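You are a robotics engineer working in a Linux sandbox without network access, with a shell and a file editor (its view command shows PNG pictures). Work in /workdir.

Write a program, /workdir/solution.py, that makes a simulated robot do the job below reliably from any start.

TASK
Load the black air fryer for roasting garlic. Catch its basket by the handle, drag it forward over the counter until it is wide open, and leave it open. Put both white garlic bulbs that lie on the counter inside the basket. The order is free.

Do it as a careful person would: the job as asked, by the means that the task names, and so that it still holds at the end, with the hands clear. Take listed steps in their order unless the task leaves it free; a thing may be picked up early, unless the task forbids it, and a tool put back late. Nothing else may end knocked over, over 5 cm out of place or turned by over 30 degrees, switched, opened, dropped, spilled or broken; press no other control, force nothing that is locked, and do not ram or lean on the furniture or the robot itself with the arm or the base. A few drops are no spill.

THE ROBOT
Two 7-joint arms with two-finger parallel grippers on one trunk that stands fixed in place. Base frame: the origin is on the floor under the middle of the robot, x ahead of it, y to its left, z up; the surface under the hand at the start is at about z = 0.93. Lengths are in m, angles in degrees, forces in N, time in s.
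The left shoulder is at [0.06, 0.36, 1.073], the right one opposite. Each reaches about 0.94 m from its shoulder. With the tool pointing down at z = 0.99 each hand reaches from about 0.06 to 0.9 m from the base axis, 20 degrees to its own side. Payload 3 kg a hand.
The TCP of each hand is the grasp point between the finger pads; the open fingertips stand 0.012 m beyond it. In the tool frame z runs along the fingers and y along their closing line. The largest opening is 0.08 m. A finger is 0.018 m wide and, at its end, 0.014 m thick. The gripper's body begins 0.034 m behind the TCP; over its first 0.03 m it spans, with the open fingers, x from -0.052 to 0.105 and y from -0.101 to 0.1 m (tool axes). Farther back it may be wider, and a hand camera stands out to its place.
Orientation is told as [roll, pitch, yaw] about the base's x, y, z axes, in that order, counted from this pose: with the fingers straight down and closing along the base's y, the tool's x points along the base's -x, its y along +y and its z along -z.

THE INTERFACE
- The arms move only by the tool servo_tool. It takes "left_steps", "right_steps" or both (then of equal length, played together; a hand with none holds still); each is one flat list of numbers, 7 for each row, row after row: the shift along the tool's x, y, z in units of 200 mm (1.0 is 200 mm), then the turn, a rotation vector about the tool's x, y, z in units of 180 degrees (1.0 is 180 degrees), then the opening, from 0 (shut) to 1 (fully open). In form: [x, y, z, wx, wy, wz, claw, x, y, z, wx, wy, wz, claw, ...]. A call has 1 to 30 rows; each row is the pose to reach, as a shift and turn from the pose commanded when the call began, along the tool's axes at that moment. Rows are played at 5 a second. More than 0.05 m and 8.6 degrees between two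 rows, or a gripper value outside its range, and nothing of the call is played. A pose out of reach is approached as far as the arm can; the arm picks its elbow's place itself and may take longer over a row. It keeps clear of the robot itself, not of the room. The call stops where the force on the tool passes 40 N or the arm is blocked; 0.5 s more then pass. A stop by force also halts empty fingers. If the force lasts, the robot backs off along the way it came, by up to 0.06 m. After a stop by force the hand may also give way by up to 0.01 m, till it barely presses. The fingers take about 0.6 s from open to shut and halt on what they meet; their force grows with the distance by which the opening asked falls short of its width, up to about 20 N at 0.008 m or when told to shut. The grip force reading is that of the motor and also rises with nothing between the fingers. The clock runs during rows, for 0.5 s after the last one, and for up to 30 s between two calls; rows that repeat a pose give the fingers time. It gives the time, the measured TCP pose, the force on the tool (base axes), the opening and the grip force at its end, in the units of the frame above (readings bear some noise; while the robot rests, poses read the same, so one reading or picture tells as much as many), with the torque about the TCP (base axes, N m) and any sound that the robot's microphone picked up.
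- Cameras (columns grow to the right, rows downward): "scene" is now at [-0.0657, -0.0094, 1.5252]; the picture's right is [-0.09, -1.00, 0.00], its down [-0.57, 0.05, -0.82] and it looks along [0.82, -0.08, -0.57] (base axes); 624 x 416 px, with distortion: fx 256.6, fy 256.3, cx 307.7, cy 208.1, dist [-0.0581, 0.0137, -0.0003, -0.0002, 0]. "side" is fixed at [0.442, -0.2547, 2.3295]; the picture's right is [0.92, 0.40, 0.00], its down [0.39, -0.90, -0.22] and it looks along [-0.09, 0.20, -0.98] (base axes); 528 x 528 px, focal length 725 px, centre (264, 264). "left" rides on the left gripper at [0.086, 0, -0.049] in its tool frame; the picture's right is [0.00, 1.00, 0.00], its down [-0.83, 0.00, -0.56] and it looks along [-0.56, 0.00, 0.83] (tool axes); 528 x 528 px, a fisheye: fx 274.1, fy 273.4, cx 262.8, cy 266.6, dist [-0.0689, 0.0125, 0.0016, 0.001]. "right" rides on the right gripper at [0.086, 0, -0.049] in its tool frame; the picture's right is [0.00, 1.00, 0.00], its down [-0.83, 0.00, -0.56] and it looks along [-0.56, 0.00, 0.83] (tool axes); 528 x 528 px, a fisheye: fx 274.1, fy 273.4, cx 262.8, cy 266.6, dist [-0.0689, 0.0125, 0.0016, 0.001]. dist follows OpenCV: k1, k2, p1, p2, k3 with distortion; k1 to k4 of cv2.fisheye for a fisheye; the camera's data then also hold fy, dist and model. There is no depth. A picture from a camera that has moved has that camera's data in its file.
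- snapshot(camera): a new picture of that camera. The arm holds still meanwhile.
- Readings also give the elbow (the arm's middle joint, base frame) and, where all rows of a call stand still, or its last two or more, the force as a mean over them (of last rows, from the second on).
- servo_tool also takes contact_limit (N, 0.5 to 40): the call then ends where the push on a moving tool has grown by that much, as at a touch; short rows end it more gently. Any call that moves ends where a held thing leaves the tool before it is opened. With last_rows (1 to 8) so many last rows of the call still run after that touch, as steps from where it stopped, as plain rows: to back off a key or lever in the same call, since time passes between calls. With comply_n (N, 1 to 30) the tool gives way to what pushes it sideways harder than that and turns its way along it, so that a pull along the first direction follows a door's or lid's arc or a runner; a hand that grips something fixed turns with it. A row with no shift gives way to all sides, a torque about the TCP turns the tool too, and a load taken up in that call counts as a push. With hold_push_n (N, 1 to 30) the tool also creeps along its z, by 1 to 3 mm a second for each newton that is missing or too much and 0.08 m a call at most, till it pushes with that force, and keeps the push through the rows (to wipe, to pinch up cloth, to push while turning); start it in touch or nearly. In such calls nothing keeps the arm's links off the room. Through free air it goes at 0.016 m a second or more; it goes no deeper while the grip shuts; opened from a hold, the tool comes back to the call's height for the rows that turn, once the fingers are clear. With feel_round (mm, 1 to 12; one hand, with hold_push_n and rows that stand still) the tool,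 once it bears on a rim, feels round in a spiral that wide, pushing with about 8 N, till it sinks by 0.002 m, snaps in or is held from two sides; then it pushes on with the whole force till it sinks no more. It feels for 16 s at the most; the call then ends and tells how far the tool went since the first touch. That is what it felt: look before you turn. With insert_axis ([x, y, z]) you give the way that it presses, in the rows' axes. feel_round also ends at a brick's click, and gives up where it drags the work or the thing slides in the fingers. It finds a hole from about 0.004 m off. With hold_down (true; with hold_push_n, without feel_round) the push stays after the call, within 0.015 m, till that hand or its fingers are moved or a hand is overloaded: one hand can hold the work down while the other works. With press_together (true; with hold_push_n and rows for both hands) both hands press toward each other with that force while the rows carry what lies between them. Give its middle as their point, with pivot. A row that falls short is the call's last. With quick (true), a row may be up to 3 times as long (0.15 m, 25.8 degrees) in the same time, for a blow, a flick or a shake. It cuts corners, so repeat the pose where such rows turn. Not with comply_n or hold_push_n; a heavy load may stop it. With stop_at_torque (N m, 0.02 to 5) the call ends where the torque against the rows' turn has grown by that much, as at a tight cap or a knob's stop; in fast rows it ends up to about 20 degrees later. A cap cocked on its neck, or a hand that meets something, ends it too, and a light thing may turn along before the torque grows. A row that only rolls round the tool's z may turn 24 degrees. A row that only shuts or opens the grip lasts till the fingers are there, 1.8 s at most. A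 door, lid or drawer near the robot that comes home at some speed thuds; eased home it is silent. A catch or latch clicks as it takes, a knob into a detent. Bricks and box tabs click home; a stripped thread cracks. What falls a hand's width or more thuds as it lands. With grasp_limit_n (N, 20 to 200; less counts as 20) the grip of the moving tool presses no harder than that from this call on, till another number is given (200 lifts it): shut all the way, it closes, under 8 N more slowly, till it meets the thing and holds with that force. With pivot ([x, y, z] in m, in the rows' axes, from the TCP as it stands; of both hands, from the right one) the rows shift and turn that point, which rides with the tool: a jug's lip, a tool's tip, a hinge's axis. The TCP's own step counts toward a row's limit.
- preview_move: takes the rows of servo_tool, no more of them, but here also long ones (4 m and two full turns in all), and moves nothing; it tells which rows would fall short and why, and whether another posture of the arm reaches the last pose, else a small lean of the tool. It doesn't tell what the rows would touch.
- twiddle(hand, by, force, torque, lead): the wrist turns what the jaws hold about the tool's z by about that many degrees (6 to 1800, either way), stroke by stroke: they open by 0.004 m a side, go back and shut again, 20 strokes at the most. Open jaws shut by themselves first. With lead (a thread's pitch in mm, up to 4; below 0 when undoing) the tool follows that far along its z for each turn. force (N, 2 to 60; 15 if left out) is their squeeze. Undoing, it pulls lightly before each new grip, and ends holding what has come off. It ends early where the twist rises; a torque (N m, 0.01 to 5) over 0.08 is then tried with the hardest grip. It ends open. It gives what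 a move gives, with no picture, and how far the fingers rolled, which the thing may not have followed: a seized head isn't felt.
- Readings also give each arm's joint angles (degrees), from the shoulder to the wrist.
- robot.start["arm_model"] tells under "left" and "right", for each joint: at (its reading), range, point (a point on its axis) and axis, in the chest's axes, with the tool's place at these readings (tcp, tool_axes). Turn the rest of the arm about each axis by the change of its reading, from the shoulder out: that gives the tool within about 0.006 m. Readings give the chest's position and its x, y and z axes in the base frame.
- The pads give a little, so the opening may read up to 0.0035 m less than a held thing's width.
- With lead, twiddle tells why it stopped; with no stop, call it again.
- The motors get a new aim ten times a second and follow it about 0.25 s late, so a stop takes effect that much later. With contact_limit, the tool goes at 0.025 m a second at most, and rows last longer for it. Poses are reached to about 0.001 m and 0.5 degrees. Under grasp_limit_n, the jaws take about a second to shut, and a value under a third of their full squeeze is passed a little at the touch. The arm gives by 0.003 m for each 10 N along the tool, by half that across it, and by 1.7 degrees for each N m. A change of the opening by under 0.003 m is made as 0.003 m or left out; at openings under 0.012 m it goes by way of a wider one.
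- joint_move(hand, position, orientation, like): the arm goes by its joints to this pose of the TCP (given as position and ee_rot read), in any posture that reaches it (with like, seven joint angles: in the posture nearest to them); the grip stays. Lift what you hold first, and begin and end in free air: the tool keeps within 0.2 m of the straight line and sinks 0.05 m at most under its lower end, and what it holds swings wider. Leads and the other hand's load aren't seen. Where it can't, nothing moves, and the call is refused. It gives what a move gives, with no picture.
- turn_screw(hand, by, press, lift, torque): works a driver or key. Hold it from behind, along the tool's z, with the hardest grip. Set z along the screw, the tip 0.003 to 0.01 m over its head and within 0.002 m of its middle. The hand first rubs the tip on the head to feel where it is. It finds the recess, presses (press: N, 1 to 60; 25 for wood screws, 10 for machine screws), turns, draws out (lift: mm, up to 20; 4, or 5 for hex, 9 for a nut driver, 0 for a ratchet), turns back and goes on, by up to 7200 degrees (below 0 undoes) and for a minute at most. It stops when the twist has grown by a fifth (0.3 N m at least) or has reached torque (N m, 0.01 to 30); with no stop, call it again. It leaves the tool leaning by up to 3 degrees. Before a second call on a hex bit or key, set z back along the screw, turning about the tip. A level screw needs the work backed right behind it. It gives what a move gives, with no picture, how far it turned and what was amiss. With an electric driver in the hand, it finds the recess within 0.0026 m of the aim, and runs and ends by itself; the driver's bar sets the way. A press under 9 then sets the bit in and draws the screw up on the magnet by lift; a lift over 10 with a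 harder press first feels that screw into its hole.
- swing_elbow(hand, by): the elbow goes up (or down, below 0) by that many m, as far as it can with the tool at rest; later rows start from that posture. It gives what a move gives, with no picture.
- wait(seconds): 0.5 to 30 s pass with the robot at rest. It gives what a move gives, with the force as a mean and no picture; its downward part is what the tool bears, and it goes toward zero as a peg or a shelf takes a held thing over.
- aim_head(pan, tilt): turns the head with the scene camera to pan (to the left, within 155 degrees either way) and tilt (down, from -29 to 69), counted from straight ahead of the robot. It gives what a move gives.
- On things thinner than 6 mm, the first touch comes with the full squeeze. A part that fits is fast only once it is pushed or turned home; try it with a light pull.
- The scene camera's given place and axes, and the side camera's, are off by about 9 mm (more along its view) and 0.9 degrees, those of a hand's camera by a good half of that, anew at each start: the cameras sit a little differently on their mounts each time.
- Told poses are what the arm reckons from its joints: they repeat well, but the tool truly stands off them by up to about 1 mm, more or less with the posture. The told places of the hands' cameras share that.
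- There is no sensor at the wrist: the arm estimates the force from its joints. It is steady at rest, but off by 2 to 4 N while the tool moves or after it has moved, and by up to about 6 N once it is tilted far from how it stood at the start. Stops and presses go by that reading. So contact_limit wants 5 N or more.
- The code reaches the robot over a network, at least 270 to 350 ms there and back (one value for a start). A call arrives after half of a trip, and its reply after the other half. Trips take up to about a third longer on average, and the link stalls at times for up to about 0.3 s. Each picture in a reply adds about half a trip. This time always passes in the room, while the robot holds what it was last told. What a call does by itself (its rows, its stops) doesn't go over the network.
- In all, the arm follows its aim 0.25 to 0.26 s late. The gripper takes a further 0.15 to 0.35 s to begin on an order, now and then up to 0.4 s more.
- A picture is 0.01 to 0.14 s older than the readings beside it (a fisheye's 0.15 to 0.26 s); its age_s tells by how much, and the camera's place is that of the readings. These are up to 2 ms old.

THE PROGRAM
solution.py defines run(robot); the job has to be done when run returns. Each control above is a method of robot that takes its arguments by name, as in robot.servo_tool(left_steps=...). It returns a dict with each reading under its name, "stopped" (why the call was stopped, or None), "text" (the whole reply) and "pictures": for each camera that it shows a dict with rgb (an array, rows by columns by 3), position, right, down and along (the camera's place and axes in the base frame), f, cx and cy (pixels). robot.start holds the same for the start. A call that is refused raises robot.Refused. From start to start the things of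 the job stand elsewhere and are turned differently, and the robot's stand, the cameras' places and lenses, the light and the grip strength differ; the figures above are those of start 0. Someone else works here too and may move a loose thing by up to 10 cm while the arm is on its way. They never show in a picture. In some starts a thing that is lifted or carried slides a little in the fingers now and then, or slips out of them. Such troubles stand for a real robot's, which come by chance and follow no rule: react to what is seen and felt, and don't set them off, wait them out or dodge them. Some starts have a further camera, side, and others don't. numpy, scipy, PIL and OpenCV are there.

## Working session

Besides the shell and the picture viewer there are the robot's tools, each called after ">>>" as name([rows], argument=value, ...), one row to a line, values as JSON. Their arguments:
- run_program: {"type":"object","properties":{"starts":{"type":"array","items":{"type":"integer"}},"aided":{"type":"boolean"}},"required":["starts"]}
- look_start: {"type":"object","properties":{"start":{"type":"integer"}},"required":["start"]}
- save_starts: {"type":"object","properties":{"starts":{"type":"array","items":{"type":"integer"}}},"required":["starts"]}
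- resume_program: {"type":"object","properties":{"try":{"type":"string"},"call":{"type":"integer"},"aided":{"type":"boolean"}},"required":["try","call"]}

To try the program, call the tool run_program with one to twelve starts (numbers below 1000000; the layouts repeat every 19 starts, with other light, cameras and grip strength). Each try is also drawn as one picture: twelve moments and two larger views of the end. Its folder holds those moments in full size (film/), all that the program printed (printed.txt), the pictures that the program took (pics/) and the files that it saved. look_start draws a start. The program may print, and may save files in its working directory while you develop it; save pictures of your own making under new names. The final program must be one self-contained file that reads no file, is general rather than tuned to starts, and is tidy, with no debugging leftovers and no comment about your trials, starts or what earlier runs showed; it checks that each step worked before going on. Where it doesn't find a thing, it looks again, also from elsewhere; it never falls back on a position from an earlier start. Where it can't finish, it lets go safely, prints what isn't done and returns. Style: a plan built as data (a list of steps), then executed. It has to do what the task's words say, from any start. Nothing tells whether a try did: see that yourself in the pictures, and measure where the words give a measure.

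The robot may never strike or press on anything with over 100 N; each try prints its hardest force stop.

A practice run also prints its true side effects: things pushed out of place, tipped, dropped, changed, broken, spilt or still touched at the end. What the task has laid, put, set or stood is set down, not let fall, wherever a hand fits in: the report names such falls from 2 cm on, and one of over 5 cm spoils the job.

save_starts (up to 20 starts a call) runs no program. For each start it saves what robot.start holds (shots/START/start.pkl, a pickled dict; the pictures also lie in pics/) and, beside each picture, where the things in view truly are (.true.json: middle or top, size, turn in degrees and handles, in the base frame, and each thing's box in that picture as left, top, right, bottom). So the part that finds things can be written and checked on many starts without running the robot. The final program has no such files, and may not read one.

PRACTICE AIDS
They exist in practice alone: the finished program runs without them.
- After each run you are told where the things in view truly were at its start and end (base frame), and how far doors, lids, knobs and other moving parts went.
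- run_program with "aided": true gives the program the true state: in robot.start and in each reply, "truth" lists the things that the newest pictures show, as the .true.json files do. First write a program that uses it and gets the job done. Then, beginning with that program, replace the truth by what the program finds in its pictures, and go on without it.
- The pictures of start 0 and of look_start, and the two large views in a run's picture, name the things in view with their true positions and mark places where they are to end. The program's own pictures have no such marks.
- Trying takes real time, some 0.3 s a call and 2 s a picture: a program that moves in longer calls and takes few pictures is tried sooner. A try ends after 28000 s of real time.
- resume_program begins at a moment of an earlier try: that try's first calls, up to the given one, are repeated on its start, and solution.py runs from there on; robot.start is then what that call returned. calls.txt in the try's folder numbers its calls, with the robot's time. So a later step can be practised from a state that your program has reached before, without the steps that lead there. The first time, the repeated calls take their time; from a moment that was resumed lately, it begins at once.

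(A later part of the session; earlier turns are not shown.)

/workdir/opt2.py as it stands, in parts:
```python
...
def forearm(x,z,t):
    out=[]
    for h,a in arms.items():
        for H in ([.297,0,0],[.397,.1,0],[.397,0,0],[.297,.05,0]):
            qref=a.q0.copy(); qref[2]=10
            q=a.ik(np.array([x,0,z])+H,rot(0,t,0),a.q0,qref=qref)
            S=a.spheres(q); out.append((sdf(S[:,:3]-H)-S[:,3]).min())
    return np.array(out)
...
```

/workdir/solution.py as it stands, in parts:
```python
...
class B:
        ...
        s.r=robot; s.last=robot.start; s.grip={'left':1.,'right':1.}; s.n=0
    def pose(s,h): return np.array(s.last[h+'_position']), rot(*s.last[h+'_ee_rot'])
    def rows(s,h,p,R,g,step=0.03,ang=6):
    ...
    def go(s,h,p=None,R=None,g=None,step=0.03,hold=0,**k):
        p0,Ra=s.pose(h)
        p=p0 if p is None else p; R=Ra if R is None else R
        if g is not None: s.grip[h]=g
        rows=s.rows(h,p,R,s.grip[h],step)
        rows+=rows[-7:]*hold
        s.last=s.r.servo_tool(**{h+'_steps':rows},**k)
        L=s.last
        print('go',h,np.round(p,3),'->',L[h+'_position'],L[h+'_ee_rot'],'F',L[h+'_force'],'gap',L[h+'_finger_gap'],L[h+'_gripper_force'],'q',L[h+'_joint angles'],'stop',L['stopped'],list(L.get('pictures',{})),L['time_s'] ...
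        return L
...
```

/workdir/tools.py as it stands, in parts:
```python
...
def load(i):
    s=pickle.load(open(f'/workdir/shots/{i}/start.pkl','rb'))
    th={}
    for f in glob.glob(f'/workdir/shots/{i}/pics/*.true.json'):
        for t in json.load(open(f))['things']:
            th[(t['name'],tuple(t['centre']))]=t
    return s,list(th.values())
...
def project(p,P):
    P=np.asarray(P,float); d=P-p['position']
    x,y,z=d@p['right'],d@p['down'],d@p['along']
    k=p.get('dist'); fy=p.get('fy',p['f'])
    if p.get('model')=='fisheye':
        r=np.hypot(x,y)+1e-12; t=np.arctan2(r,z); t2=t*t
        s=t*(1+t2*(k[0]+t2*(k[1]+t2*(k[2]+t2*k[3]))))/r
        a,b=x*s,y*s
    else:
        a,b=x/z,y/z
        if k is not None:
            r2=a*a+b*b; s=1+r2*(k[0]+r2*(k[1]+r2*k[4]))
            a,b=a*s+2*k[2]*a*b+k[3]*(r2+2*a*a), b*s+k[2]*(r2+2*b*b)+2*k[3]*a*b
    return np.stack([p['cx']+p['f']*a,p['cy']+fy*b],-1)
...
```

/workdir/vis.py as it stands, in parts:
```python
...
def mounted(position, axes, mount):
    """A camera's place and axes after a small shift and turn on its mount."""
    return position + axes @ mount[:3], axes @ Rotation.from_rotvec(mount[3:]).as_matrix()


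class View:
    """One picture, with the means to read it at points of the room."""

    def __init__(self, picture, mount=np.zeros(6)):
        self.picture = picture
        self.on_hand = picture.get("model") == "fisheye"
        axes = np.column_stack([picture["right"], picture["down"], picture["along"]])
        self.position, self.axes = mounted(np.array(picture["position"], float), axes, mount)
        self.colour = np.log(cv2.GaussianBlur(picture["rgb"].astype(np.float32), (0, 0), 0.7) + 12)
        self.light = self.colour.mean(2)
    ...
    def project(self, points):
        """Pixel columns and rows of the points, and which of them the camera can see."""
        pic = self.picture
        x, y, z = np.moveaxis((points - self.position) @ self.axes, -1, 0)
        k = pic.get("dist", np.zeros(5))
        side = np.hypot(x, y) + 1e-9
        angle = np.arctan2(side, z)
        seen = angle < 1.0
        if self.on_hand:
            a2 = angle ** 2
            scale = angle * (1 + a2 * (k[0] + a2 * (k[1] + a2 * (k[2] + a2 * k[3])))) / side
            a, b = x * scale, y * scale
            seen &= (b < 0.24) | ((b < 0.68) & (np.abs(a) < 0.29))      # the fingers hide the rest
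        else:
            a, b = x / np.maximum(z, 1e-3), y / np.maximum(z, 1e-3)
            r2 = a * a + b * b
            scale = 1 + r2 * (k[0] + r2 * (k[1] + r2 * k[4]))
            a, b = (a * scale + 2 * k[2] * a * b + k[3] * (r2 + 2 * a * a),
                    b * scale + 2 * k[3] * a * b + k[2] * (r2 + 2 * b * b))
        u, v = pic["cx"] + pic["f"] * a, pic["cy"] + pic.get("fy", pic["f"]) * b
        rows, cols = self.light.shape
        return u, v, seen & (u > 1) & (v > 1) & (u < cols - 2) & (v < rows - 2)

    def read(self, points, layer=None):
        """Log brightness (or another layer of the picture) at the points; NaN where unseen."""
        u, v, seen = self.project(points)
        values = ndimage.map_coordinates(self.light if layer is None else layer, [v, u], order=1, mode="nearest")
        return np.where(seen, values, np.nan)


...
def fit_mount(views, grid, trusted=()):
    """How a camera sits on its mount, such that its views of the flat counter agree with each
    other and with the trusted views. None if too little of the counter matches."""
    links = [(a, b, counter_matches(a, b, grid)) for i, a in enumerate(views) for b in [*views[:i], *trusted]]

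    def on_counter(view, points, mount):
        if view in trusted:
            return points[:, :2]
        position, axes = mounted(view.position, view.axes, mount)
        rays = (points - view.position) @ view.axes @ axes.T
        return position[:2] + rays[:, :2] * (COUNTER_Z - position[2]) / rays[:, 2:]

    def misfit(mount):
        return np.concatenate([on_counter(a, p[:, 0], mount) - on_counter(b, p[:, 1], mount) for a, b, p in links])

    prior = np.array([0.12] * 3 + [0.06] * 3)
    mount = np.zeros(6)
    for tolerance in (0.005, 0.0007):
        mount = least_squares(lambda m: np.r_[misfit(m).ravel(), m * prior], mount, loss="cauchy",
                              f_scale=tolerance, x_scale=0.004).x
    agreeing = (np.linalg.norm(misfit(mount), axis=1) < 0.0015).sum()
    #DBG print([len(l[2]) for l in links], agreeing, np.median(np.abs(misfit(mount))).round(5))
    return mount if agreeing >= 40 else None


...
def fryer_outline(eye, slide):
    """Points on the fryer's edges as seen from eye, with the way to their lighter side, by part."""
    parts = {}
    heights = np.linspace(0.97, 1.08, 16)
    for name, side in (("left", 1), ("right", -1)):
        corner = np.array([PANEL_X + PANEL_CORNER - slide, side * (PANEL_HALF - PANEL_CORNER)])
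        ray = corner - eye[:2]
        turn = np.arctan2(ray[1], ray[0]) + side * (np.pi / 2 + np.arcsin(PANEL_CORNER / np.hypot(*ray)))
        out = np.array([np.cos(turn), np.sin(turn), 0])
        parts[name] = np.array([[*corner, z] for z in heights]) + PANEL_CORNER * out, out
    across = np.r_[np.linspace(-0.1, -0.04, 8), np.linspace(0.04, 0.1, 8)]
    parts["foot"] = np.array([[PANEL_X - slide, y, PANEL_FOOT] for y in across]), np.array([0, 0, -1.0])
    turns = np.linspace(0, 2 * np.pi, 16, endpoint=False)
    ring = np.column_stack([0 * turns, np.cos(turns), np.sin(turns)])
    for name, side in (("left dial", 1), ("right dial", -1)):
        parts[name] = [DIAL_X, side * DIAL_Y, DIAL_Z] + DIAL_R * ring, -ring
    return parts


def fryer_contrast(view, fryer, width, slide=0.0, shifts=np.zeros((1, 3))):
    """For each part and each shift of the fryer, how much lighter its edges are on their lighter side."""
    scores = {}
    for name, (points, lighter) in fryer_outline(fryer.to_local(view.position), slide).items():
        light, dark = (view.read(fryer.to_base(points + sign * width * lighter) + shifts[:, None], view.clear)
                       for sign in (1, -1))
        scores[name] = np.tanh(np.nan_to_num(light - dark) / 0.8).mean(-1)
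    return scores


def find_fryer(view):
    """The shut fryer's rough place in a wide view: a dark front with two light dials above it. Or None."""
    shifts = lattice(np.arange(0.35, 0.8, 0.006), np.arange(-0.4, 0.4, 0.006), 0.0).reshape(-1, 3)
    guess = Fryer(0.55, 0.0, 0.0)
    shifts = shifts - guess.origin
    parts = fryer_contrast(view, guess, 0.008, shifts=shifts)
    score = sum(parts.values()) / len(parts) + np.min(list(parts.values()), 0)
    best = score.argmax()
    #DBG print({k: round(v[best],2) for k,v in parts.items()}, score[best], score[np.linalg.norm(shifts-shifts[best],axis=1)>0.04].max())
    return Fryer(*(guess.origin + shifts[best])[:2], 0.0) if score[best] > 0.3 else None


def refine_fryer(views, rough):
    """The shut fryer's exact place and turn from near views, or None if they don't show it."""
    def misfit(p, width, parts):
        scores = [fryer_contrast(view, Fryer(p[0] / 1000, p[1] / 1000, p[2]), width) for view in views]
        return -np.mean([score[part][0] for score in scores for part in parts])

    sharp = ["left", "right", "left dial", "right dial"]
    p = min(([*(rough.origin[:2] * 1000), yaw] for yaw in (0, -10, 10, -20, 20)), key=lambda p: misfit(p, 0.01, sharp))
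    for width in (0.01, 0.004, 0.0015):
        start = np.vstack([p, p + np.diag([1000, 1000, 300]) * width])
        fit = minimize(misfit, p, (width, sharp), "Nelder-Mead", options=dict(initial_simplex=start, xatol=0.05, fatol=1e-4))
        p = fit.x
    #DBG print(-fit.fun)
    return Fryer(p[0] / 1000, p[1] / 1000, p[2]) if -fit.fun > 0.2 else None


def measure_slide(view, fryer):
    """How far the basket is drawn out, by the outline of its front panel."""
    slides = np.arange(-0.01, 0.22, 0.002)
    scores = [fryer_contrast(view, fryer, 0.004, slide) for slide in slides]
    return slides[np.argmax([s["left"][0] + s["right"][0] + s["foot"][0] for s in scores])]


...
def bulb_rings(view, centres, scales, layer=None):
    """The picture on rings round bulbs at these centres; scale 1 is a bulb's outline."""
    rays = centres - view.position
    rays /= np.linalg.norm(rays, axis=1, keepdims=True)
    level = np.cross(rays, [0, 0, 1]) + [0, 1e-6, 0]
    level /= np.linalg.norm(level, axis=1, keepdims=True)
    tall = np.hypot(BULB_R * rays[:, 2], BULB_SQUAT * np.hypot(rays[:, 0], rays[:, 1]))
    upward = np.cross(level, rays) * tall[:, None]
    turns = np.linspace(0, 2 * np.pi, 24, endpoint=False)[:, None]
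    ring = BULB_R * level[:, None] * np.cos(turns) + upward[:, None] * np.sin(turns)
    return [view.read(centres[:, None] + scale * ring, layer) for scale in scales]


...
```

View /workdir/v/a.png

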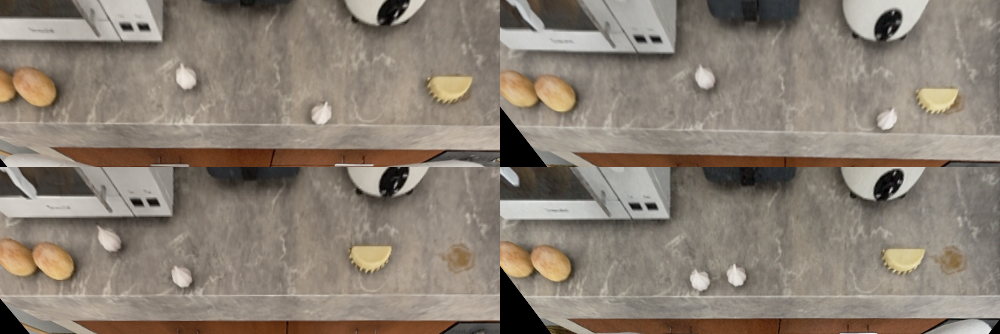

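```bash
cd /workdir && cat > src.py <<'E'
"""Load the air fryer: draw its basket wide open and set both garlic bulbs down inside it."""
from collections import Counter, namedtuple

import cv2
import numpy as np
from scipy import ndimage
from scipy.optimize import least_squares, minimize
from scipy.spatial.transform import Rotation

COUNTER_Z = 0.93
SIDES = {"left": 1, "right": -1}


class Setback(Exception):
    """A step did not work out; the scene has to be looked at afresh."""


def lattice(xs, ys, z):
    x, y = np.meshgrid(xs, ys, indexing="ij")
    return np.stack([x, y, np.full_like(x, z, dtype=float)], -1)


def apart(a, b):
    """Distance of two places in plan."""
    return np.hypot(a[0] - b[0], a[1] - b[1])


# ---------------------------------------------------------------- poses and arms

Pose = namedtuple("Pose", "position axes")
FULL_GAP = 0.08


def pose_at(position, pitch=0.0, yaw=0.0, roll=0.0):
    turn = Rotation.from_euler("xyz", [roll, pitch, yaw], degrees=True).as_matrix()
    return Pose(np.array(position, float), turn @ np.diag([-1.0, 1.0, -1.0]))


def shifted(pose, shift):
    return Pose(pose.position + shift, pose.axes)


def trace(start, waypoints, step):
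    """Evenly spaced poses from start through the waypoints."""
    poses = []
    for goal in waypoints:
        shift, turn = goal.position - start.position, Rotation.from_matrix(start.axes.T @ goal.axes).as_rotvec()
        count = int(max(np.linalg.norm(shift), 0.25 * np.linalg.norm(turn)) / step) + 1
        poses += [Pose(start.position + part * shift, start.axes @ Rotation.from_rotvec(part * turn).as_matrix())
                  for part in np.arange(1, count + 1) / count]
        start = goal
    return poses


class Arms:
    """Moves of the two hands, given as poses in the base frame."""

    def __init__(self, robot):
        self.robot, self.reading = robot, robot.start
        self.claw = {hand: 1.0 for hand in SIDES}

    def pose(self, hand):
        roll, pitch, yaw = self.reading[f"{hand}_ee_rot"]
        return pose_at(self.reading[f"{hand}_position"], pitch, yaw, roll)

    def gap(self, hand):
        return self.reading[f"{hand}_finger_gap"]

    def holds(self, hand):
        return self.claw[hand] == 0 and self.gap(hand) > 0.02

    def rows(self, hand, poses):
        position, axes = self.pose(hand)
        return [float(value) for pose in poses for value in (
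            *(pose.position - position) @ axes / 0.2,
            *Rotation.from_matrix(axes.T @ pose.axes).as_rotvec() / np.pi, self.claw[hand])]

    def reaches(self, hand, waypoints):
        reply = self.robot.preview_move(**{f"{hand}_steps": self.rows(hand, waypoints)})
        #DBG if "fall short" in reply["text"]: print("   preview", hand, np.round(waypoints[-1].position, 3), reply["text"][:230].replace("\n", " "))
        return "fall short" not in reply["text"]

    def play(self, paths, step, **options):
        """Takes each hand through its waypoints, a step for each row. False if the move was stopped."""
        paths = {hand: trace(self.pose(hand), waypoints, step) for hand, waypoints in paths.items()}
        count = max(map(len, paths.values()))
        for rows in np.array_split(np.arange(count), -(-count // 30)):
            steps = {f"{hand}_steps": self.rows(hand, [poses[min(row, len(poses) - 1)] for row in rows])
                     for hand, poses in paths.items()}
            self.reading = self.robot.servo_tool(**steps, **options)
            #DBG for hand in paths: log(self, hand, options)
            if self.reading["stopped"]:
                return False
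        return True

    def move(self, paths, step=0.025, **options):
        """A move that has to arrive."""
        if not self.play(paths, step, **options):
            raise Setback(f"a move was stopped: {self.reading['stopped']}")
        if any(np.linalg.norm(self.pose(hand).position - path[-1].position) > 0.012 for hand, path in paths.items()):
            raise Setback("a hand fell short")

    def creep(self, hand, waypoints):
        """A slow move near things, which has to arrive without bumping."""
        self.move({hand: waypoints}, 0.004, contact_limit=10)

    def touch(self, hand, waypoints):
        """A gentle move that ends at a touch. True if there was one."""
        return not self.play({hand: waypoints}, 0.002, contact_limit=6)

    def grip(self, hand, gap):
        self.claw[hand] = gap / FULL_GAP
        self.reading = self.robot.servo_tool(**{f"{hand}_steps": [0, 0, 0, 0, 0, 0, self.claw[hand]] * 4})
        #DBG log(self, hand, "grip")
        return self.gap(hand)


# ---------------------------------------------------------------- cameras

def mounted(position, axes, mount):
    """A camera's place and axes after a small shift and turn on its mount."""
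    return position + axes @ mount[:3], axes @ Rotation.from_rotvec(mount[3:]).as_matrix()


class View:
    """One picture, with the means to read it at points of the room."""

    def __init__(self, picture, mount=np.zeros(6)):
        self.picture = picture
        axes = np.column_stack([picture["right"], picture["down"], picture["along"]])
        self.position, self.axes = mounted(np.array(picture["position"], float), axes, mount)
        colour = np.log(cv2.GaussianBlur(picture["rgb"].astype(np.float32), (0, 0), 0.7) + 12)
        self.light, self.warmth = colour.mean(2), colour[..., 0] - colour[..., 2]

    def project(self, points):
        """Pixel columns and rows of the points, and which of them the camera can see."""
        pic = self.picture
        x, y, z = np.moveaxis((points - self.position) @ self.axes, -1, 0)
        k = pic["dist"]
        side = np.hypot(x, y) + 1e-9
        angle = np.arctan2(side, z)
        seen = angle < 1.0
        if pic.get("model") == "fisheye":
            a2 = angle ** 2
            scale = angle * (1 + a2 * (k[0] + a2 * (k[1] + a2 * (k[2] + a2 * k[3])))) / side
            a, b = x * scale, y * scale
            seen &= (b < 0.24) | ((b < 0.68) & (np.abs(a) < 0.29))  # the open gripper hides the rest
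        else:
            a, b = x / np.maximum(z, 1e-3), y / np.maximum(z, 1e-3)
            r2 = a * a + b * b
            scale = 1 + r2 * (k[0] + r2 * (k[1] + r2 * k[4]))
            a, b = (a * scale + 2 * k[2] * a * b + k[3] * (r2 + 2 * a * a),
                    b * scale + 2 * k[3] * a * b + k[2] * (r2 + 2 * b * b))
        u, v = pic["cx"] + pic["f"] * a, pic["cy"] + pic["fy"] * b
        rows, cols = self.light.shape
        return u, v, seen & (u > 1) & (v > 1) & (u < cols - 2) & (v < rows - 2)

    def read(self, points, layer=None):
        """Log brightness (or another layer of the picture) at the points; NaN where unseen."""
        u, v, seen = self.project(points)
        values = ndimage.map_coordinates(self.light if layer is None else layer, [v, u], order=1, mode="nearest")
        return np.where(seen, values, np.nan)


def counter_matches(first, second, grid):
    """Pairs of counter points at which two views show the same patch of its grain."""
    half, reach = 14, 14
    maps = []
    for view in (first, second):
        top = view.read(grid)
        plain = np.nan_to_num(top).astype(np.float32)
        maps.append((plain - cv2.GaussianBlur(plain, (0, 0), 5), np.isfinite(top)))
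    (a, seen_a), (b, seen_b) = maps
    steps = np.array([grid[1, 0] - grid[0, 0], grid[0, 1] - grid[0, 0]])
    pairs, edge = [], half + reach
    for i in range(edge, a.shape[0] - edge, 8):
        for j in range(edge, a.shape[1] - edge, 8):
            patch = np.s_[i - half:i + half + 1, j - half:j + half + 1]
            around = np.s_[i - edge:i + edge + 1, j - edge:j + edge + 1]
            if not (seen_a[patch].all() and seen_b[around].all()) or np.abs(a[patch]).max() > 0.3:
                continue
            fit = cv2.matchTemplate(b[around], a[patch], cv2.TM_CCOEFF_NORMED)
            m, n = np.unravel_index(fit.argmax(), fit.shape)
            if fit[m, n] < 0.6 or not (0 < m < 2 * reach and 0 < n < 2 * reach):
                continue
            shift = [at - reach + (lo - hi) / (2 * (lo + hi - 2 * fit[m, n]) - 1e-9)
                     for at, lo, hi in ((m, fit[m - 1, n], fit[m + 1, n]), (n, fit[m, n - 1], fit[m, n + 1]))]
            pairs.append((grid[i, j], grid[i, j] + shift @ steps))
    return np.array(pairs).reshape(-1, 2, 3)


def fit_mount(views, grid, trusted=()):
    """How a camera sits on its mount, such that its views of the flat counter agree with each
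    other and with the trusted views."""
    links = [(a, b, counter_matches(a, b, grid)) for i, a in enumerate(views) for b in [*views[:i], *trusted]]

    def on_counter(view, points, mount):
        if view in trusted:
            return points[:, :2]
        position, axes = mounted(view.position, view.axes, mount)
        rays = (points - view.position) @ view.axes @ axes.T
        return position[:2] + rays[:, :2] * (COUNTER_Z - position[2]) / rays[:, 2:]

    def misfit(mount):
        return np.concatenate([on_counter(a, p[:, 0], mount) - on_counter(b, p[:, 1], mount) for a, b, p in links])

    prior = np.array([0.12] * 3 + [0.06] * 3)
    mount = np.zeros(6)
    for tolerance in (0.005, 0.0007):
        mount = least_squares(lambda m: np.r_[misfit(m).ravel(), m * prior], mount, loss="cauchy",
                              f_scale=tolerance, x_scale=0.004).x
    #DBG print("  mount", [len(l[2]) for l in links], (np.linalg.norm(misfit(mount), axis=1) < 0.0015).sum(), np.round(mount * 1000, 1))
    if (np.linalg.norm(misfit(mount), axis=1) < 0.0015).sum() < 40:
        raise Setback("too little of the counter matches between the views")
    return mount


# ---------------------------------------------------------------- the fryer
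# Its frame has the origin on the floor under the shut handle, and x pointing into the fryer.

TRAVEL, HANDLE_Z, HANDLE_WIDTH, BASKET_FLOOR = 0.195, 1.036, 0.036, 0.962
PANEL_X, PANEL_HALF, PANEL_CORNER, PANEL_FOOT, PANEL_TOP = 0.065, 0.13, 0.025, 0.946, 1.098
DIAL_X, DIAL_Y, DIAL_Z, DIAL_R = 0.049, 0.045, 1.16, 0.015

# The hand only just fits between the open basket's panel and the dials: (x, z, pitch) of the TCP.
DOORSTEP = (-0.11, 1.16, -20)
PEEP = (-0.025, 1.16, 0)
WAY_IN = [(-0.015, 1.16, -20), (0.005, 1.125, -22), (0.019, 1.10, -25), (0.031, 1.085, -28), (0.0355, 1.07, -32),
          (0.036, 1.055, -33), (0.035, 1.04, -31), (0.0345, 1.025, -26)]
FAR_LANDING = [(0.033, 1.01, -20), (0.042, 1.0, -16), (0.042, 0.98, -15)]
NEAR_LANDING = [(0.027, 1.012, -15), (0.021, 1.0, -7), (0.018, 0.98, -4)]
# Finger gaps and strokes that shove a bulb on from the far landing, to leave room at the near one.
SHOVES = [(0.075, [(0.03, 0.988, -14), (0.019, 0.987, -5), (0.0135, 0.985, 0)]),
          (0.038, [(0.019, 0.987, -5), (0.03, 0.988, -14), (0.044, 0.988, -15), (0.029, 0.988, -14)]),
          (0.014, [(0.044, 0.988, -15), (0.033, 0.995, -16), (0.033, 1.01, -20)])]


class Fryer:
    """Where the fryer stands."""

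    def __init__(self, x, y, yaw):
        self.origin, self.yaw = np.array([x, y, 0.0]), yaw
        self.axes = Rotation.from_euler("z", yaw, degrees=True).as_matrix()

    def to_base(self, points):
        return np.asarray(points) @ self.axes.T + self.origin

    def to_local(self, points):
        return (np.asarray(points) - self.origin) @ self.axes

    def pose(self, x, z, pitch, y=0.0):
        return pose_at(self.to_base([x, y, z]), pitch, self.yaw)

    def distance(self, points, slide):
        """How far the points are from the fryer with its basket drawn out by slide."""
        boxes = [([DIAL_X, -PANEL_HALF, 0], [0.4, PANEL_HALF, 1.27]),
                 ([PANEL_X - slide, -PANEL_HALF, 0], [0.1, PANEL_HALF, PANEL_TOP]),
                 ([-0.02 - slide, -HANDLE_WIDTH / 2, 0.985], [0.1, HANDLE_WIDTH / 2, 1.08])]
        local = self.to_local(points)
        return np.min([np.linalg.norm(local - np.clip(local, low, high), axis=-1) for low, high in boxes], 0)


def fryer_outline(eye, slide):
    """Points on the fryer's edges as seen from eye, with the way to their lighter side, by part."""
    parts = {}
    for name, side in SIDES.items():
        corner = np.array([PANEL_X + PANEL_CORNER - slide, side * (PANEL_HALF - PANEL_CORNER)])
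        ray = corner - eye[:2]
        turn = np.arctan2(ray[1], ray[0]) + side * (np.pi / 2 + np.arcsin(PANEL_CORNER / np.hypot(*ray)))
        out = np.array([np.cos(turn), np.sin(turn), 0])
        parts[f"{name} edge"] = np.array([[*corner, z] for z in np.linspace(0.97, 1.08, 16)]) + PANEL_CORNER * out, out
        turns = np.linspace(0, 2 * np.pi, 16, endpoint=False)
        ring = np.column_stack([0 * turns, np.cos(turns), np.sin(turns)])
        parts[f"{name} dial"] = [DIAL_X, side * DIAL_Y, DIAL_Z] + DIAL_R * ring, -ring
    across = np.r_[np.linspace(-0.1, -0.04, 8), np.linspace(0.04, 0.1, 8)]
    parts["foot"] = np.array([[PANEL_X - slide, y, PANEL_FOOT] for y in across]), np.array([0, 0, -1.0])
    return parts


def fryer_contrast(view, fryer, width, slide=0.0, shifts=np.zeros((1, 3))):
    """For each part and each shift of the fryer, how much lighter its edges are on their lighter side."""
    scores = {}
    for name, (points, lighter) in fryer_outline(fryer.to_local(view.position), slide).items():
        light, dark = (view.read(fryer.to_base(points + sign * width * lighter) + shifts[:, None]) for sign in (1, -1))
        scores[name] = np.tanh(np.nan_to_num(light - dark) / 0.8).mean(-1)
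    return scores


def find_fryer(view):
    """The shut fryer's rough place in a wide view: a dark front with two light dials above it."""
    places = lattice(np.arange(0.35, 0.8, 0.005), np.arange(-0.4, 0.4, 0.005), 0.0).reshape(-1, 3)
    middle = Fryer(*places.mean(0))
    parts = np.array(list(fryer_contrast(view, middle, 0.008, shifts=places - middle.origin).values()))
    score = parts.mean(0) + parts.min(0)
    #DBG print("  rough", places[score.argmax()], score.max().round(2), score[np.linalg.norm(places - places[score.argmax()], axis=1) > 0.04].max().round(2))
    if score.max() < 0.45:
        raise Setback("the fryer is not in view")
    return Fryer(*places[score.argmax()][:2], 0.0)


def refine_fryer(views, rough):
    """The shut fryer's exact place and turn, from near views."""
    def misfit(p, width):
        scores = [fryer_contrast(view, Fryer(p[0] / 1000, p[1] / 1000, p[2]), width) for view in views]
        return -np.mean([score[part] for score in scores for part in score if part != "foot"])

    p = min(([*(rough.origin[:2] * 1000), rough.yaw + turn] for turn in (0, -10, 10)), key=lambda p: misfit(p, 0.01))
    for width in (0.01, 0.004, 0.0015):
        simplex = np.vstack([p, p + np.diag([1000, 1000, 300]) * width])
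        p = minimize(misfit, p, (width,), "Nelder-Mead", options=dict(initial_simplex=simplex, xatol=0.05)).x
    #DBG print("  fine", len(views), np.round(p, 1), round(-misfit(p, 0.004), 2))
    if misfit(p, 0.004) > -0.3:
        raise Setback("the near view does not show the fryer")
    return Fryer(p[0] / 1000, p[1] / 1000, p[2])


def measure_slide(view, fryer):
    """How far the basket is drawn out, by the outline of its front panel."""
    slides = np.arange(-0.01, TRAVEL + 0.02, 0.001)
    scores = [fryer_contrast(view, fryer, 0.004, slide) for slide in slides]
    best = slides[np.argmax([s["left edge"] + s["right edge"] + s["foot"] for s in scores])]
    #DBG print("  slide", best.round(3))
    return float(np.clip(best, 0, TRAVEL))


# ---------------------------------------------------------------- the garlic and its surroundings

BULB_R, BULB_SQUAT, BULB_MIDDLE = 0.0255, 0.022, 0.017
GRASP_Z = COUNTER_Z + 0.023


def bulb_rings(view, centres, scales, layer=None):
    """The picture on rings round bulbs at these centres; scale 1 is a bulb's outline."""
    rays = centres - view.position
    rays /= np.linalg.norm(rays, axis=1, keepdims=True)
    level = np.cross(rays, [0, 0, 1]) + [0, 1e-6, 0]
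    level /= np.linalg.norm(level, axis=1, keepdims=True)
    tall = np.hypot(BULB_R * rays[:, 2], BULB_SQUAT * np.hypot(rays[:, 0], rays[:, 1]))
    upward = np.cross(level, rays) * tall[:, None]
    turns = np.linspace(0, 2 * np.pi, 24, endpoint=False)[:, None]
    ring = BULB_R * level[:, None] * np.cos(turns) + upward[:, None] * np.sin(turns)
    return [view.read(centres[:, None] + scale * ring, layer) for scale in scales]


def find_bulbs(view, middle, span, floor=COUNTER_Z):
    """Middles of the garlic bulbs on a level, within span (x, y) of middle, the clearest first.
    A bulb is a round patch of the right size, lighter than nearly all around it and hardly coloured."""
    z = floor + BULB_MIDDLE
    grid = lattice(*(np.arange(m - s, m + s, 0.004) for m, s in zip(middle, span)), z)
    top = view.read(grid)
    if np.isnan(top).all():
        return []
    top = np.nan_to_num(top, nan=np.nanmedian(top))
    blobs = ndimage.gaussian_filter(top, 3) - ndimage.gaussian_filter(top, 8)
    patches = []
    for centre in grid[(blobs == ndimage.maximum_filter(blobs, 7)) & (blobs > 0.04)]:
        for reach, step, scales in ((0.016, 0.002, (0.75, 1.25)), (0.004, 0.0005, (0.9, 1.1))):
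            offsets = np.arange(-reach, reach + 1e-6, step)
            centres = lattice(centre[0] + offsets, centre[1] + offsets, z).reshape(-1, 3)
            inside, outside = bulb_rings(view, centres, scales)
            centre = centres[np.tanh(np.nan_to_num(inside - outside) / 0.4).mean(1).argmax()]
        core, rim, around = bulb_rings(view, centre[None], (0.35, 0.75, 1.4))
        contrast = np.percentile(np.nan_to_num(np.minimum(core, rim + 0.15) - around), 30)
        #DBG if 0.15 < contrast <= 0.25: print("    weak", np.round(centre[:2], 3), round(contrast, 2))
        if contrast > 0.25:
            own, others = map(np.nanmedian, bulb_rings(view, centre[None], (0.5, 1.4), view.warmth))
            #DBG print("    patch", np.round(centre[:2], 4), round(contrast, 2), "warm %.2f %.2f" % (own, others))
            if own < max(others, 0.2) + 0.1:
                patches.append((contrast, centre))
    return distinct(centre for _, centre in sorted(patches, key=lambda patch: -patch[0]))


def distinct(bulbs):
    """The bulbs without repeated sightings of the same one."""
    kept = []
    for bulb in bulbs:
        if all(apart(bulb, other) > 1.4 * BULB_R for other in kept):
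            kept.append(bulb)
    return kept


class CounterMap:
    """What takes up the counter round the fryer: tall things at the back, low loose things, and its edge."""
    CELL, CORNER, LOW_TOP = 0.005, np.array([-0.45, -0.8]), COUNTER_Z + 0.045

    def __init__(self, view, fryer, bulbs):
        self.fryer = fryer
        local = lattice(np.arange(self.CORNER[0], 0.12, self.CELL), np.arange(self.CORNER[1], 0.8, self.CELL), COUNTER_Z)
        grid = fryer.to_base(local)
        strip = (local[:, 0, 0] > -0.2) & (local[:, 0, 0] < -0.05)
        odd = np.zeros(grid.shape[:2], bool)
        for layer, least, most in ((view.light, -0.7, 0.25), (view.warmth, -0.12, 0.14)):
            top = ndimage.median_filter(np.nan_to_num(view.read(grid, layer), nan=-9), 3)
            top -= ndimage.median_filter(np.median(top[strip], 0), 121, mode="reflect")
            odd |= (top < least) | (top > most)
        for bulb in bulbs:
            ray = (bulb - view.position) / np.linalg.norm(bulb - view.position)
            odd &= np.linalg.norm(np.cross(grid - bulb, ray), axis=-1) > 1.5 * BULB_R
        labels, _ = ndimage.label(ndimage.binary_opening(np.pad(odd, 2, "edge"), np.ones((3, 3)))[2:-2, 2:-2])
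        beyond_edge = np.isin(labels, labels[0]) & (labels > 0) & (local[..., 0] < -0.15)
        tall = np.maximum.accumulate(np.isin(labels, labels[-1]) & (labels > 0) & ~beyond_edge, 0)
        tall[-1] = beyond_edge[0] = True
        masks = {"tall": tall, "low": (labels > 0) & ~tall & ~beyond_edge | beyond_edge & (local[..., 0] < -0.44), "edge": beyond_edge}
        self.fields = {kind: ndimage.distance_transform_edt(~mask) * self.CELL for kind, mask in masks.items()}
        #DBG cv2.imwrite("map.png", np.vstack([np.repeat((np.nan_to_num(np.exp(view.read(grid))) * 1.3).clip(0, 255)[::-1, ::-1, None], 3, 2), np.dstack(list(masks.values()))[::-1, ::-1] * 255]).astype(np.uint8))

    def distance(self, kind, points):
        """How far the points are, in plan, from the nearest thing of that kind."""
        cells = (self.fryer.to_local(points)[..., :2] - self.CORNER) / self.CELL
        flat = ndimage.map_coordinates(self.fields[kind], cells.reshape(-1, 2).T, order=1, mode="nearest")
        return flat.reshape(cells.shape[:-1])


# Balls (x, y, z, radius in the tool's frame) that cover the open hand, its camera and the last link.
HAND_BALLS = np.array(
    [(0, side * 0.048, z, r) for side in (1, -1) for z, r in ((0.002, 0.012), (-0.018, 0.016))]
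    + [(0, y, z, 0.027) for y in (-0.08, -0.04, 0, 0.04, 0.08) for z in (-0.058, -0.085)]
    + [(0, 0, 0, 0.027), (-0.035, 0, -0.062, 0.024), (0.089, 0, -0.066, 0.024), (0.055, 0, -0.085, 0.015)]
    + [(0, 0, z, 0.048) for z in (-0.13, -0.17, -0.21, -0.25)] + [(0, y, -0.13, 0.03) for y in (-0.065, 0.065)])
WRIST_BACK, WRIST_OFFSET, FOREARM_R, FOREARM_BULGE = 0.207, 0.088, 0.055, (0, 0.04, 0.08)
# Room wanted from the fryer, from tall things (whose handles stick out unseen) and from low things.
COMFORT = np.array([0.022, 0.06, 0.015])


def shoulder(hand):
    return np.array([0.06, SIDES[hand] * 0.36, 1.073])


def arm_balls(hand, poses):
    """Middles (by pose) and radii of balls that cover the hand and the end of the forearm."""
    positions, axes = map(np.array, zip(*poses))
    balls = [positions[:, None] + HAND_BALLS[:, :3] @ axes.transpose(0, 2, 1)]
    along = axes[:, :, 2]
    wrist = positions - WRIST_BACK * along
    inward = SIDES[hand] * np.cross(shoulder(hand) - wrist, along)
    inward /= np.linalg.norm(inward, axis=1, keepdims=True)
    joint = wrist + WRIST_OFFSET * SIDES[hand] * np.cross(along, inward)
    balls += [(joint + bulge * inward)[:, None] for bulge in FOREARM_BULGE]
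    return np.concatenate(balls, 1), np.r_[HAND_BALLS[:, 3], [FOREARM_R] * len(FOREARM_BULGE)]


# ---------------------------------------------------------------- the job

Grasp = namedtuple("Grasp", "cost hand pitch pose")
PARKED = {hand: pose_at([0.30, side * 0.45, 1.22]) for hand, side in SIDES.items()}
HIGH, LANE_X, STAND_OFF, LIFT = 1.15, -0.18, 0.07, np.array([0, 0, 0.08])


def backed(pose, distance):
    return shifted(pose, -distance * pose.axes[:, 2])


class Job:
    """What is known of the scene, and the actions that change it."""

    def __init__(self, robot):
        self.robot, self.arms = robot, Arms(robot)
        self.mounts = {}
        self.fryer = self.map = None
        self.slide = 0.0
        self.loose, self.inside = [], []
        self.taken = {}

    def look(self, camera):
        return View(self.robot.snapshot(camera=camera)["pictures"][camera], self.mounts.get(camera, np.zeros(6)))

    # -- getting about

    def clearance(self, hand, poses, slide, target=None):
        """For each pose, the arm's room from the fryer, from tall things and from low things."""
        balls, radii = arm_balls(hand, poses)
        low = np.hypot(self.map.distance("low", balls), np.maximum(balls[..., 2] - CounterMap.LOW_TOP, 0))
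        for bulb in self.loose:
            if target is None or apart(bulb, target) > BULB_R:
                low = np.minimum(low, np.linalg.norm(balls - bulb - [0, 0, 0.008], axis=-1) - BULB_R)
        rooms = self.fryer.distance(balls, slide), self.map.distance("tall", balls), low
        return np.stack([(room - radii).min(1) for room in rooms], -1)

    def travel(self, hand, goal):
        """Takes the hand to the goal: straight if there is room, else from above or along the counter's edge."""
        def raised(pose):
            return shifted(pose, [0, 0, max(HIGH - pose.position[2], 0)])

        def in_lane(pose):
            return shifted(pose, self.fryer.axes[:, 0] * min(LANE_X - self.fryer.to_local(pose.position)[0], 0))

        def room(start, waypoints):
            return self.clearance(hand, [start, *trace(start, waypoints, 0.01)], self.slide).min(0)

        start = self.arms.pose(hand)
        up, over = raised(start), raised(goal)
        routes = []
        if (room(start, [goal]) >= COMFORT).all():
            routes.append([goal])
        if (room(up, [over]) >= np.min([COMFORT, room(up, []), room(over, [])], 0) - 0.002).all():
            routes.append([up, over, goal])
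        routes.append([up, in_lane(up), in_lane(over), over, goal])
        route = next((route for route in routes if self.arms.reaches(hand, route)), routes[-1])
        for waypoint in route:
            start = self.arms.pose(hand)
            if len(trace(start, [waypoint], 0.003)) == 1:
                continue
            if (room(start, [waypoint]) >= COMFORT / 2 + [0, 0.015, 0]).all():
                self.arms.move({hand: [waypoint]})
            else:
                self.arms.creep(hand, [waypoint])

    def parked(self, hand):
        return np.linalg.norm(self.arms.pose(hand).position - PARKED[hand].position) < 0.02

    def park(self, *hands):
        """Brings the hands out of the way and out of the head's view."""
        for hand in hands:
            if self.parked(hand):
                continue
            if self.map:
                self.travel(hand, PARKED[hand])
            else:
                _, y, z = self.arms.pose(hand).position
                x, _, height = PARKED[hand].position
                self.arms.move({hand: [pose_at([x, y, max(z, height)]), PARKED[hand]]})

    # -- finding things

    def calibrate(self, attempt):
        """Finds how the cameras sit on their mounts, from views of the counter's grain."""
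        self.park(*SIDES)
        self.robot.aim_head(pan=0, tilt=45)
        wide = self.look("scene")
        near = {hand: [] for hand in SIDES}
        for y, z, pitch, yaw in ((0.33, 1.15, 0, 35), (0.2, 1.15, 0, -35), (0.22, 1.10, -20, 0)):
            self.arms.move({hand: [pose_at([0.32, side * (y + 0.04 * attempt), z], pitch, side * yaw)]
                            for hand, side in SIDES.items()})
            for hand in SIDES:
                near[hand].append(self.look(hand))
        xs = np.arange(0.26, 0.64, 0.002)
        mounts = {hand: fit_mount(near[hand], lattice(xs, side * np.arange(0, 0.52, 0.002), COUNTER_Z))
                  for hand, side in SIDES.items()}
        trusted = [View(view.picture, mounts[hand]) for hand in SIDES for view in near[hand][:2]]
        mounts["scene"] = fit_mount([wide], lattice(xs, np.arange(-0.55, 0.55, 0.002), COUNTER_Z), trusted)
        self.mounts = mounts

    def locate_fryer(self, attempt):
        """Finds the fryer with the head camera, then measures it with both hand cameras."""
        self.park(*SIDES)
        self.robot.aim_head(pan=(0, 20, -20)[attempt % 3], tilt=40)
        fryer, views = find_fryer(self.look("scene")), []
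        for hand in SIDES:
            for vantage in ((-0.15, 1.15, -30), (-0.08, 1.11, -45)):
                self.arms.move({hand: [shifted(fryer.pose(*vantage), [0, 0, 0])]})
                views.append(self.look(hand))
                fryer = refine_fryer(views, fryer)
            #DBG print("  alone", hand); refine_fryer(views[-2:], fryer)
            self.park(hand)
        self.robot.aim_head(pan=0, tilt=45)
        self.fryer = fryer

    def on_counter(self, bulbs):
        """Those sightings that lie on the counter rather than on an appliance or past the edge."""
        return [bulb for bulb in bulbs if self.fryer.distance(bulb, self.slide) > 0.01
                and min(self.map.distance("tall", bulb), self.map.distance("edge", bulb)) > 0.012]

    def look_about(self, hand):
        """Renews what is known of the loose bulbs round the hand."""
        view, middle = self.look(hand), self.arms.pose(hand).position
        seen = self.on_counter(find_bulbs(view, middle, (0.2, 0.2)))
        self.loose = distinct(seen + [bulb for bulb in self.loose
                                      if apart(bulb, middle) > 0.15 or not view.project(bulb)[2]])
        return seen

    def look_inside(self, hand):
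        """Counts the bulbs in the open basket; the hand has to be over it."""
        self.arms.move({hand: [self.fryer.pose(*PEEP)]})
        self.arms.grip(hand, FULL_GAP)
        bulbs = find_bulbs(self.look(hand), self.fryer.to_base([0.01, 0, 0]), (0.13, 0.13), BASKET_FLOOR)
        self.inside = [bulb for bulb in self.fryer.to_local(np.reshape(bulbs, (-1, 3))) if np.abs(bulb[:2]).max() < 0.1]
        #DBG print("  inside", np.round(self.inside, 4).tolist())
        self.arms.move({hand: [self.fryer.pose(*DOORSTEP)]})

    def survey(self):
        """Sees how far the basket is out and where the bulbs are; looks from elsewhere for missing ones."""
        self.park(*SIDES)
        view = self.look("scene")
        self.slide = measure_slide(view, self.fryer)
        bulbs = find_bulbs(view, self.fryer.to_base([-0.1, 0, 0]), (0.25, 0.8))
        if self.map is None or self.slide < 0.02:
            self.map = CounterMap(view, self.fryer, bulbs)
        self.loose = self.on_counter(bulbs)[:2]
        if self.is_open() and len(self.loose) + len(self.inside) != 2:
            self.travel("left", self.fryer.pose(*DOORSTEP))
            self.look_inside("left")
            self.park("left")
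        for y in (0.24, -0.24, 0.48, -0.48):
            if len(self.loose) + len(self.inside) < 2:
                hand = "left" if y > 0 else "right"
                self.travel(hand, self.fryer.pose(-0.15, HIGH, 0, y))
                self.look_about(hand)
                self.park(hand)
        #DBG print("  loose", np.round(self.fryer.to_local(np.reshape(self.loose, (-1, 3)))[:, :2], 3).tolist())

    # -- choosing grasps

    def grasps(self, place, slide, hands=SIDES, pitches=(-25, -15, 0, 15, 25), target=None):
        """The ways to grasp a bulb at this place, the roomiest and easiest first."""
        found = []
        for hand in hands:
            side = SIDES[hand]
            if side * place[1] < -0.12:
                continue
            for pitch in pitches:
                for yaw in side * np.arange(-90, 50, 15):
                    pose = pose_at([*place[:2], GRASP_Z], pitch, yaw)
                    poses = [pose, backed(pose, STAND_OFF / 2), backed(pose, STAND_OFF)]
                    room = self.clearance(hand, poses, slide, place if target is None else target).min(0)
                    reach = [np.linalg.norm(backed(p, WRIST_BACK).position - shoulder(hand)) for p in poses]
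                    if room[0] > 0.006 and room[1] > 0 and min(reach) > 0.27 and max(reach) < 0.72:
                        cost = (np.sum((np.maximum(COMFORT - room, 0) / [0.008, 0.015, 0.01]) ** 2)
                                + (max(0.30 - min(reach), 0) / 0.02) ** 2 + (yaw / 70) ** 2
                                + ((pitch + 12) / 30) ** 2 + (side * place[1] < 0))
                        found.append(Grasp(cost, hand, pitch, pose))
        return sorted(found, key=lambda grasp: grasp.cost)

    def grasp_cost(self, bulb, slide):
        return min((grasp.cost for grasp in self.grasps(bulb, slide)), default=np.inf)

    def is_open(self):
        return self.slide > TRAVEL - 0.012

    def in_the_way(self, bulb):
        """Whether the basket would run into this bulb, or leave the hand too little room to take it."""
        if self.is_open():
            return self.grasp_cost(bulb, TRAVEL) == np.inf
        return self.fryer.distance(bulb, TRAVEL) < BULB_R + 0.025 or self.grasp_cost(bulb, TRAVEL) > 3

    def free_spot(self, grasp):
        """A pose that sets the held bulb down on bare counter, where it is easily taken with the basket open."""
        ys = np.arange(0.22, 0.5, 0.03)
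        spots = self.fryer.to_base(lattice([-0.15, -0.12, -0.09], np.r_[ys, -ys], GRASP_Z)).reshape(-1, 3)
        choices = []
        for spot in spots:
            if (self.map.distance("edge", spot) > 0.11 and self.map.distance("low", spot) > 0.06
                    and all(apart(spot, bulb) > 0.11 for bulb in self.loose)):
                for way in self.grasps(spot, TRAVEL, [grasp.hand], [grasp.pitch])[:1]:
                    choices.append((way.cost + 4 * apart(spot, grasp.pose.position), way.pose))
        for _, pose in sorted(choices, key=lambda choice: choice[0])[:6]:
            if self.arms.reaches(grasp.hand, [shifted(pose, LIFT), pose]):
                return pose
        raise Setback("there is no free spot for the bulb")

    # -- handling

    def approach(self, bulb):
        """Brings an open hand just over the bulb, following it if it has moved. Gives the grasp."""
        for _ in range(4):
            grasp = next((grasp for grasp in self.grasps(bulb, self.slide)[:12] if self.arms.reaches(
                grasp.hand, [shifted(grasp.pose, 2.5 * LIFT), backed(grasp.pose, STAND_OFF), grasp.pose])), None)
            if grasp is None:
                raise Setback("no grasp reaches the bulb")
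            #DBG print("  grasp", grasp.hand, round(grasp.cost, 1), grasp.pitch, np.round(self.fryer.to_local(bulb)[:2], 3), self.clearance(grasp.hand, [grasp.pose], self.slide, bulb).round(3))
            self.park(*SIDES.keys() - {grasp.hand})
            self.travel(grasp.hand, backed(grasp.pose, STAND_OFF))
            seen = min(self.look_about(grasp.hand), key=lambda seen: apart(seen, bulb), default=None)
            if seen is None:
                raise Setback("the bulb is no longer there")
            if apart(seen, bulb) < 0.012:
                return grasp._replace(pose=Pose(np.r_[seen[:2], GRASP_Z], grasp.pose.axes))
            bulb = seen
        raise Setback("the bulb does not stay put")

    def take(self, grasp):
        """Closes the hand on the bulb under it and lifts it."""
        hand, pose = grasp.hand, grasp.pose
        self.arms.creep(hand, [backed(pose, STAND_OFF - 0.015), pose])
        self.taken[hand] = pose
        self.loose = [bulb for bulb in self.loose if apart(bulb, pose.position) > BULB_R]
        if not 0.03 < self.arms.grip(hand, 0) < 0.066:
            self.arms.grip(hand, FULL_GAP)
            raise Setback("the fingers missed the bulb")
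        self.arms.move({hand: [shifted(pose, LIFT)]}, 0.015)
        self.check_hold(hand)

    def check_hold(self, hand):
        if not self.arms.holds(hand):
            raise Setback("the bulb slipped out of the fingers")

    def set_on_counter(self, hand, pose):
        """Lowers the held bulb until it touches the counter, and lets go."""
        self.travel(hand, shifted(pose, LIFT))
        self.arms.creep(hand, [shifted(pose, [0, 0, 0.025])])
        self.arms.touch(hand, [shifted(pose, [0, 0, -0.004])])
        self.arms.grip(hand, FULL_GAP)
        self.arms.creep(hand, [backed(pose, STAND_OFF)])

    def set_in_basket(self, hand):
        """Takes the held bulb down into the basket and lets go of it on the floor.
        Where the hand catches on the way, it backs out and tries a little to one side."""
        far_is_free = all(apart(bulb, [FAR_LANDING[-1][0], 0]) > 2 * BULB_R + 0.005 for bulb in self.inside)
        landing = FAR_LANDING if far_is_free else NEAR_LANDING
        for dx, dy in ((0, 0), (0, 0.004), (0, -0.004), (-0.004, 0), (0.004, 0)):
            def poses(path):
                return [self.fryer.pose(x + dx, z, pitch, dy) for x, z, pitch in path]

            way = poses(WAY_IN + landing)
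            try:
                self.arms.move({hand: way[:1]}, 0.015)
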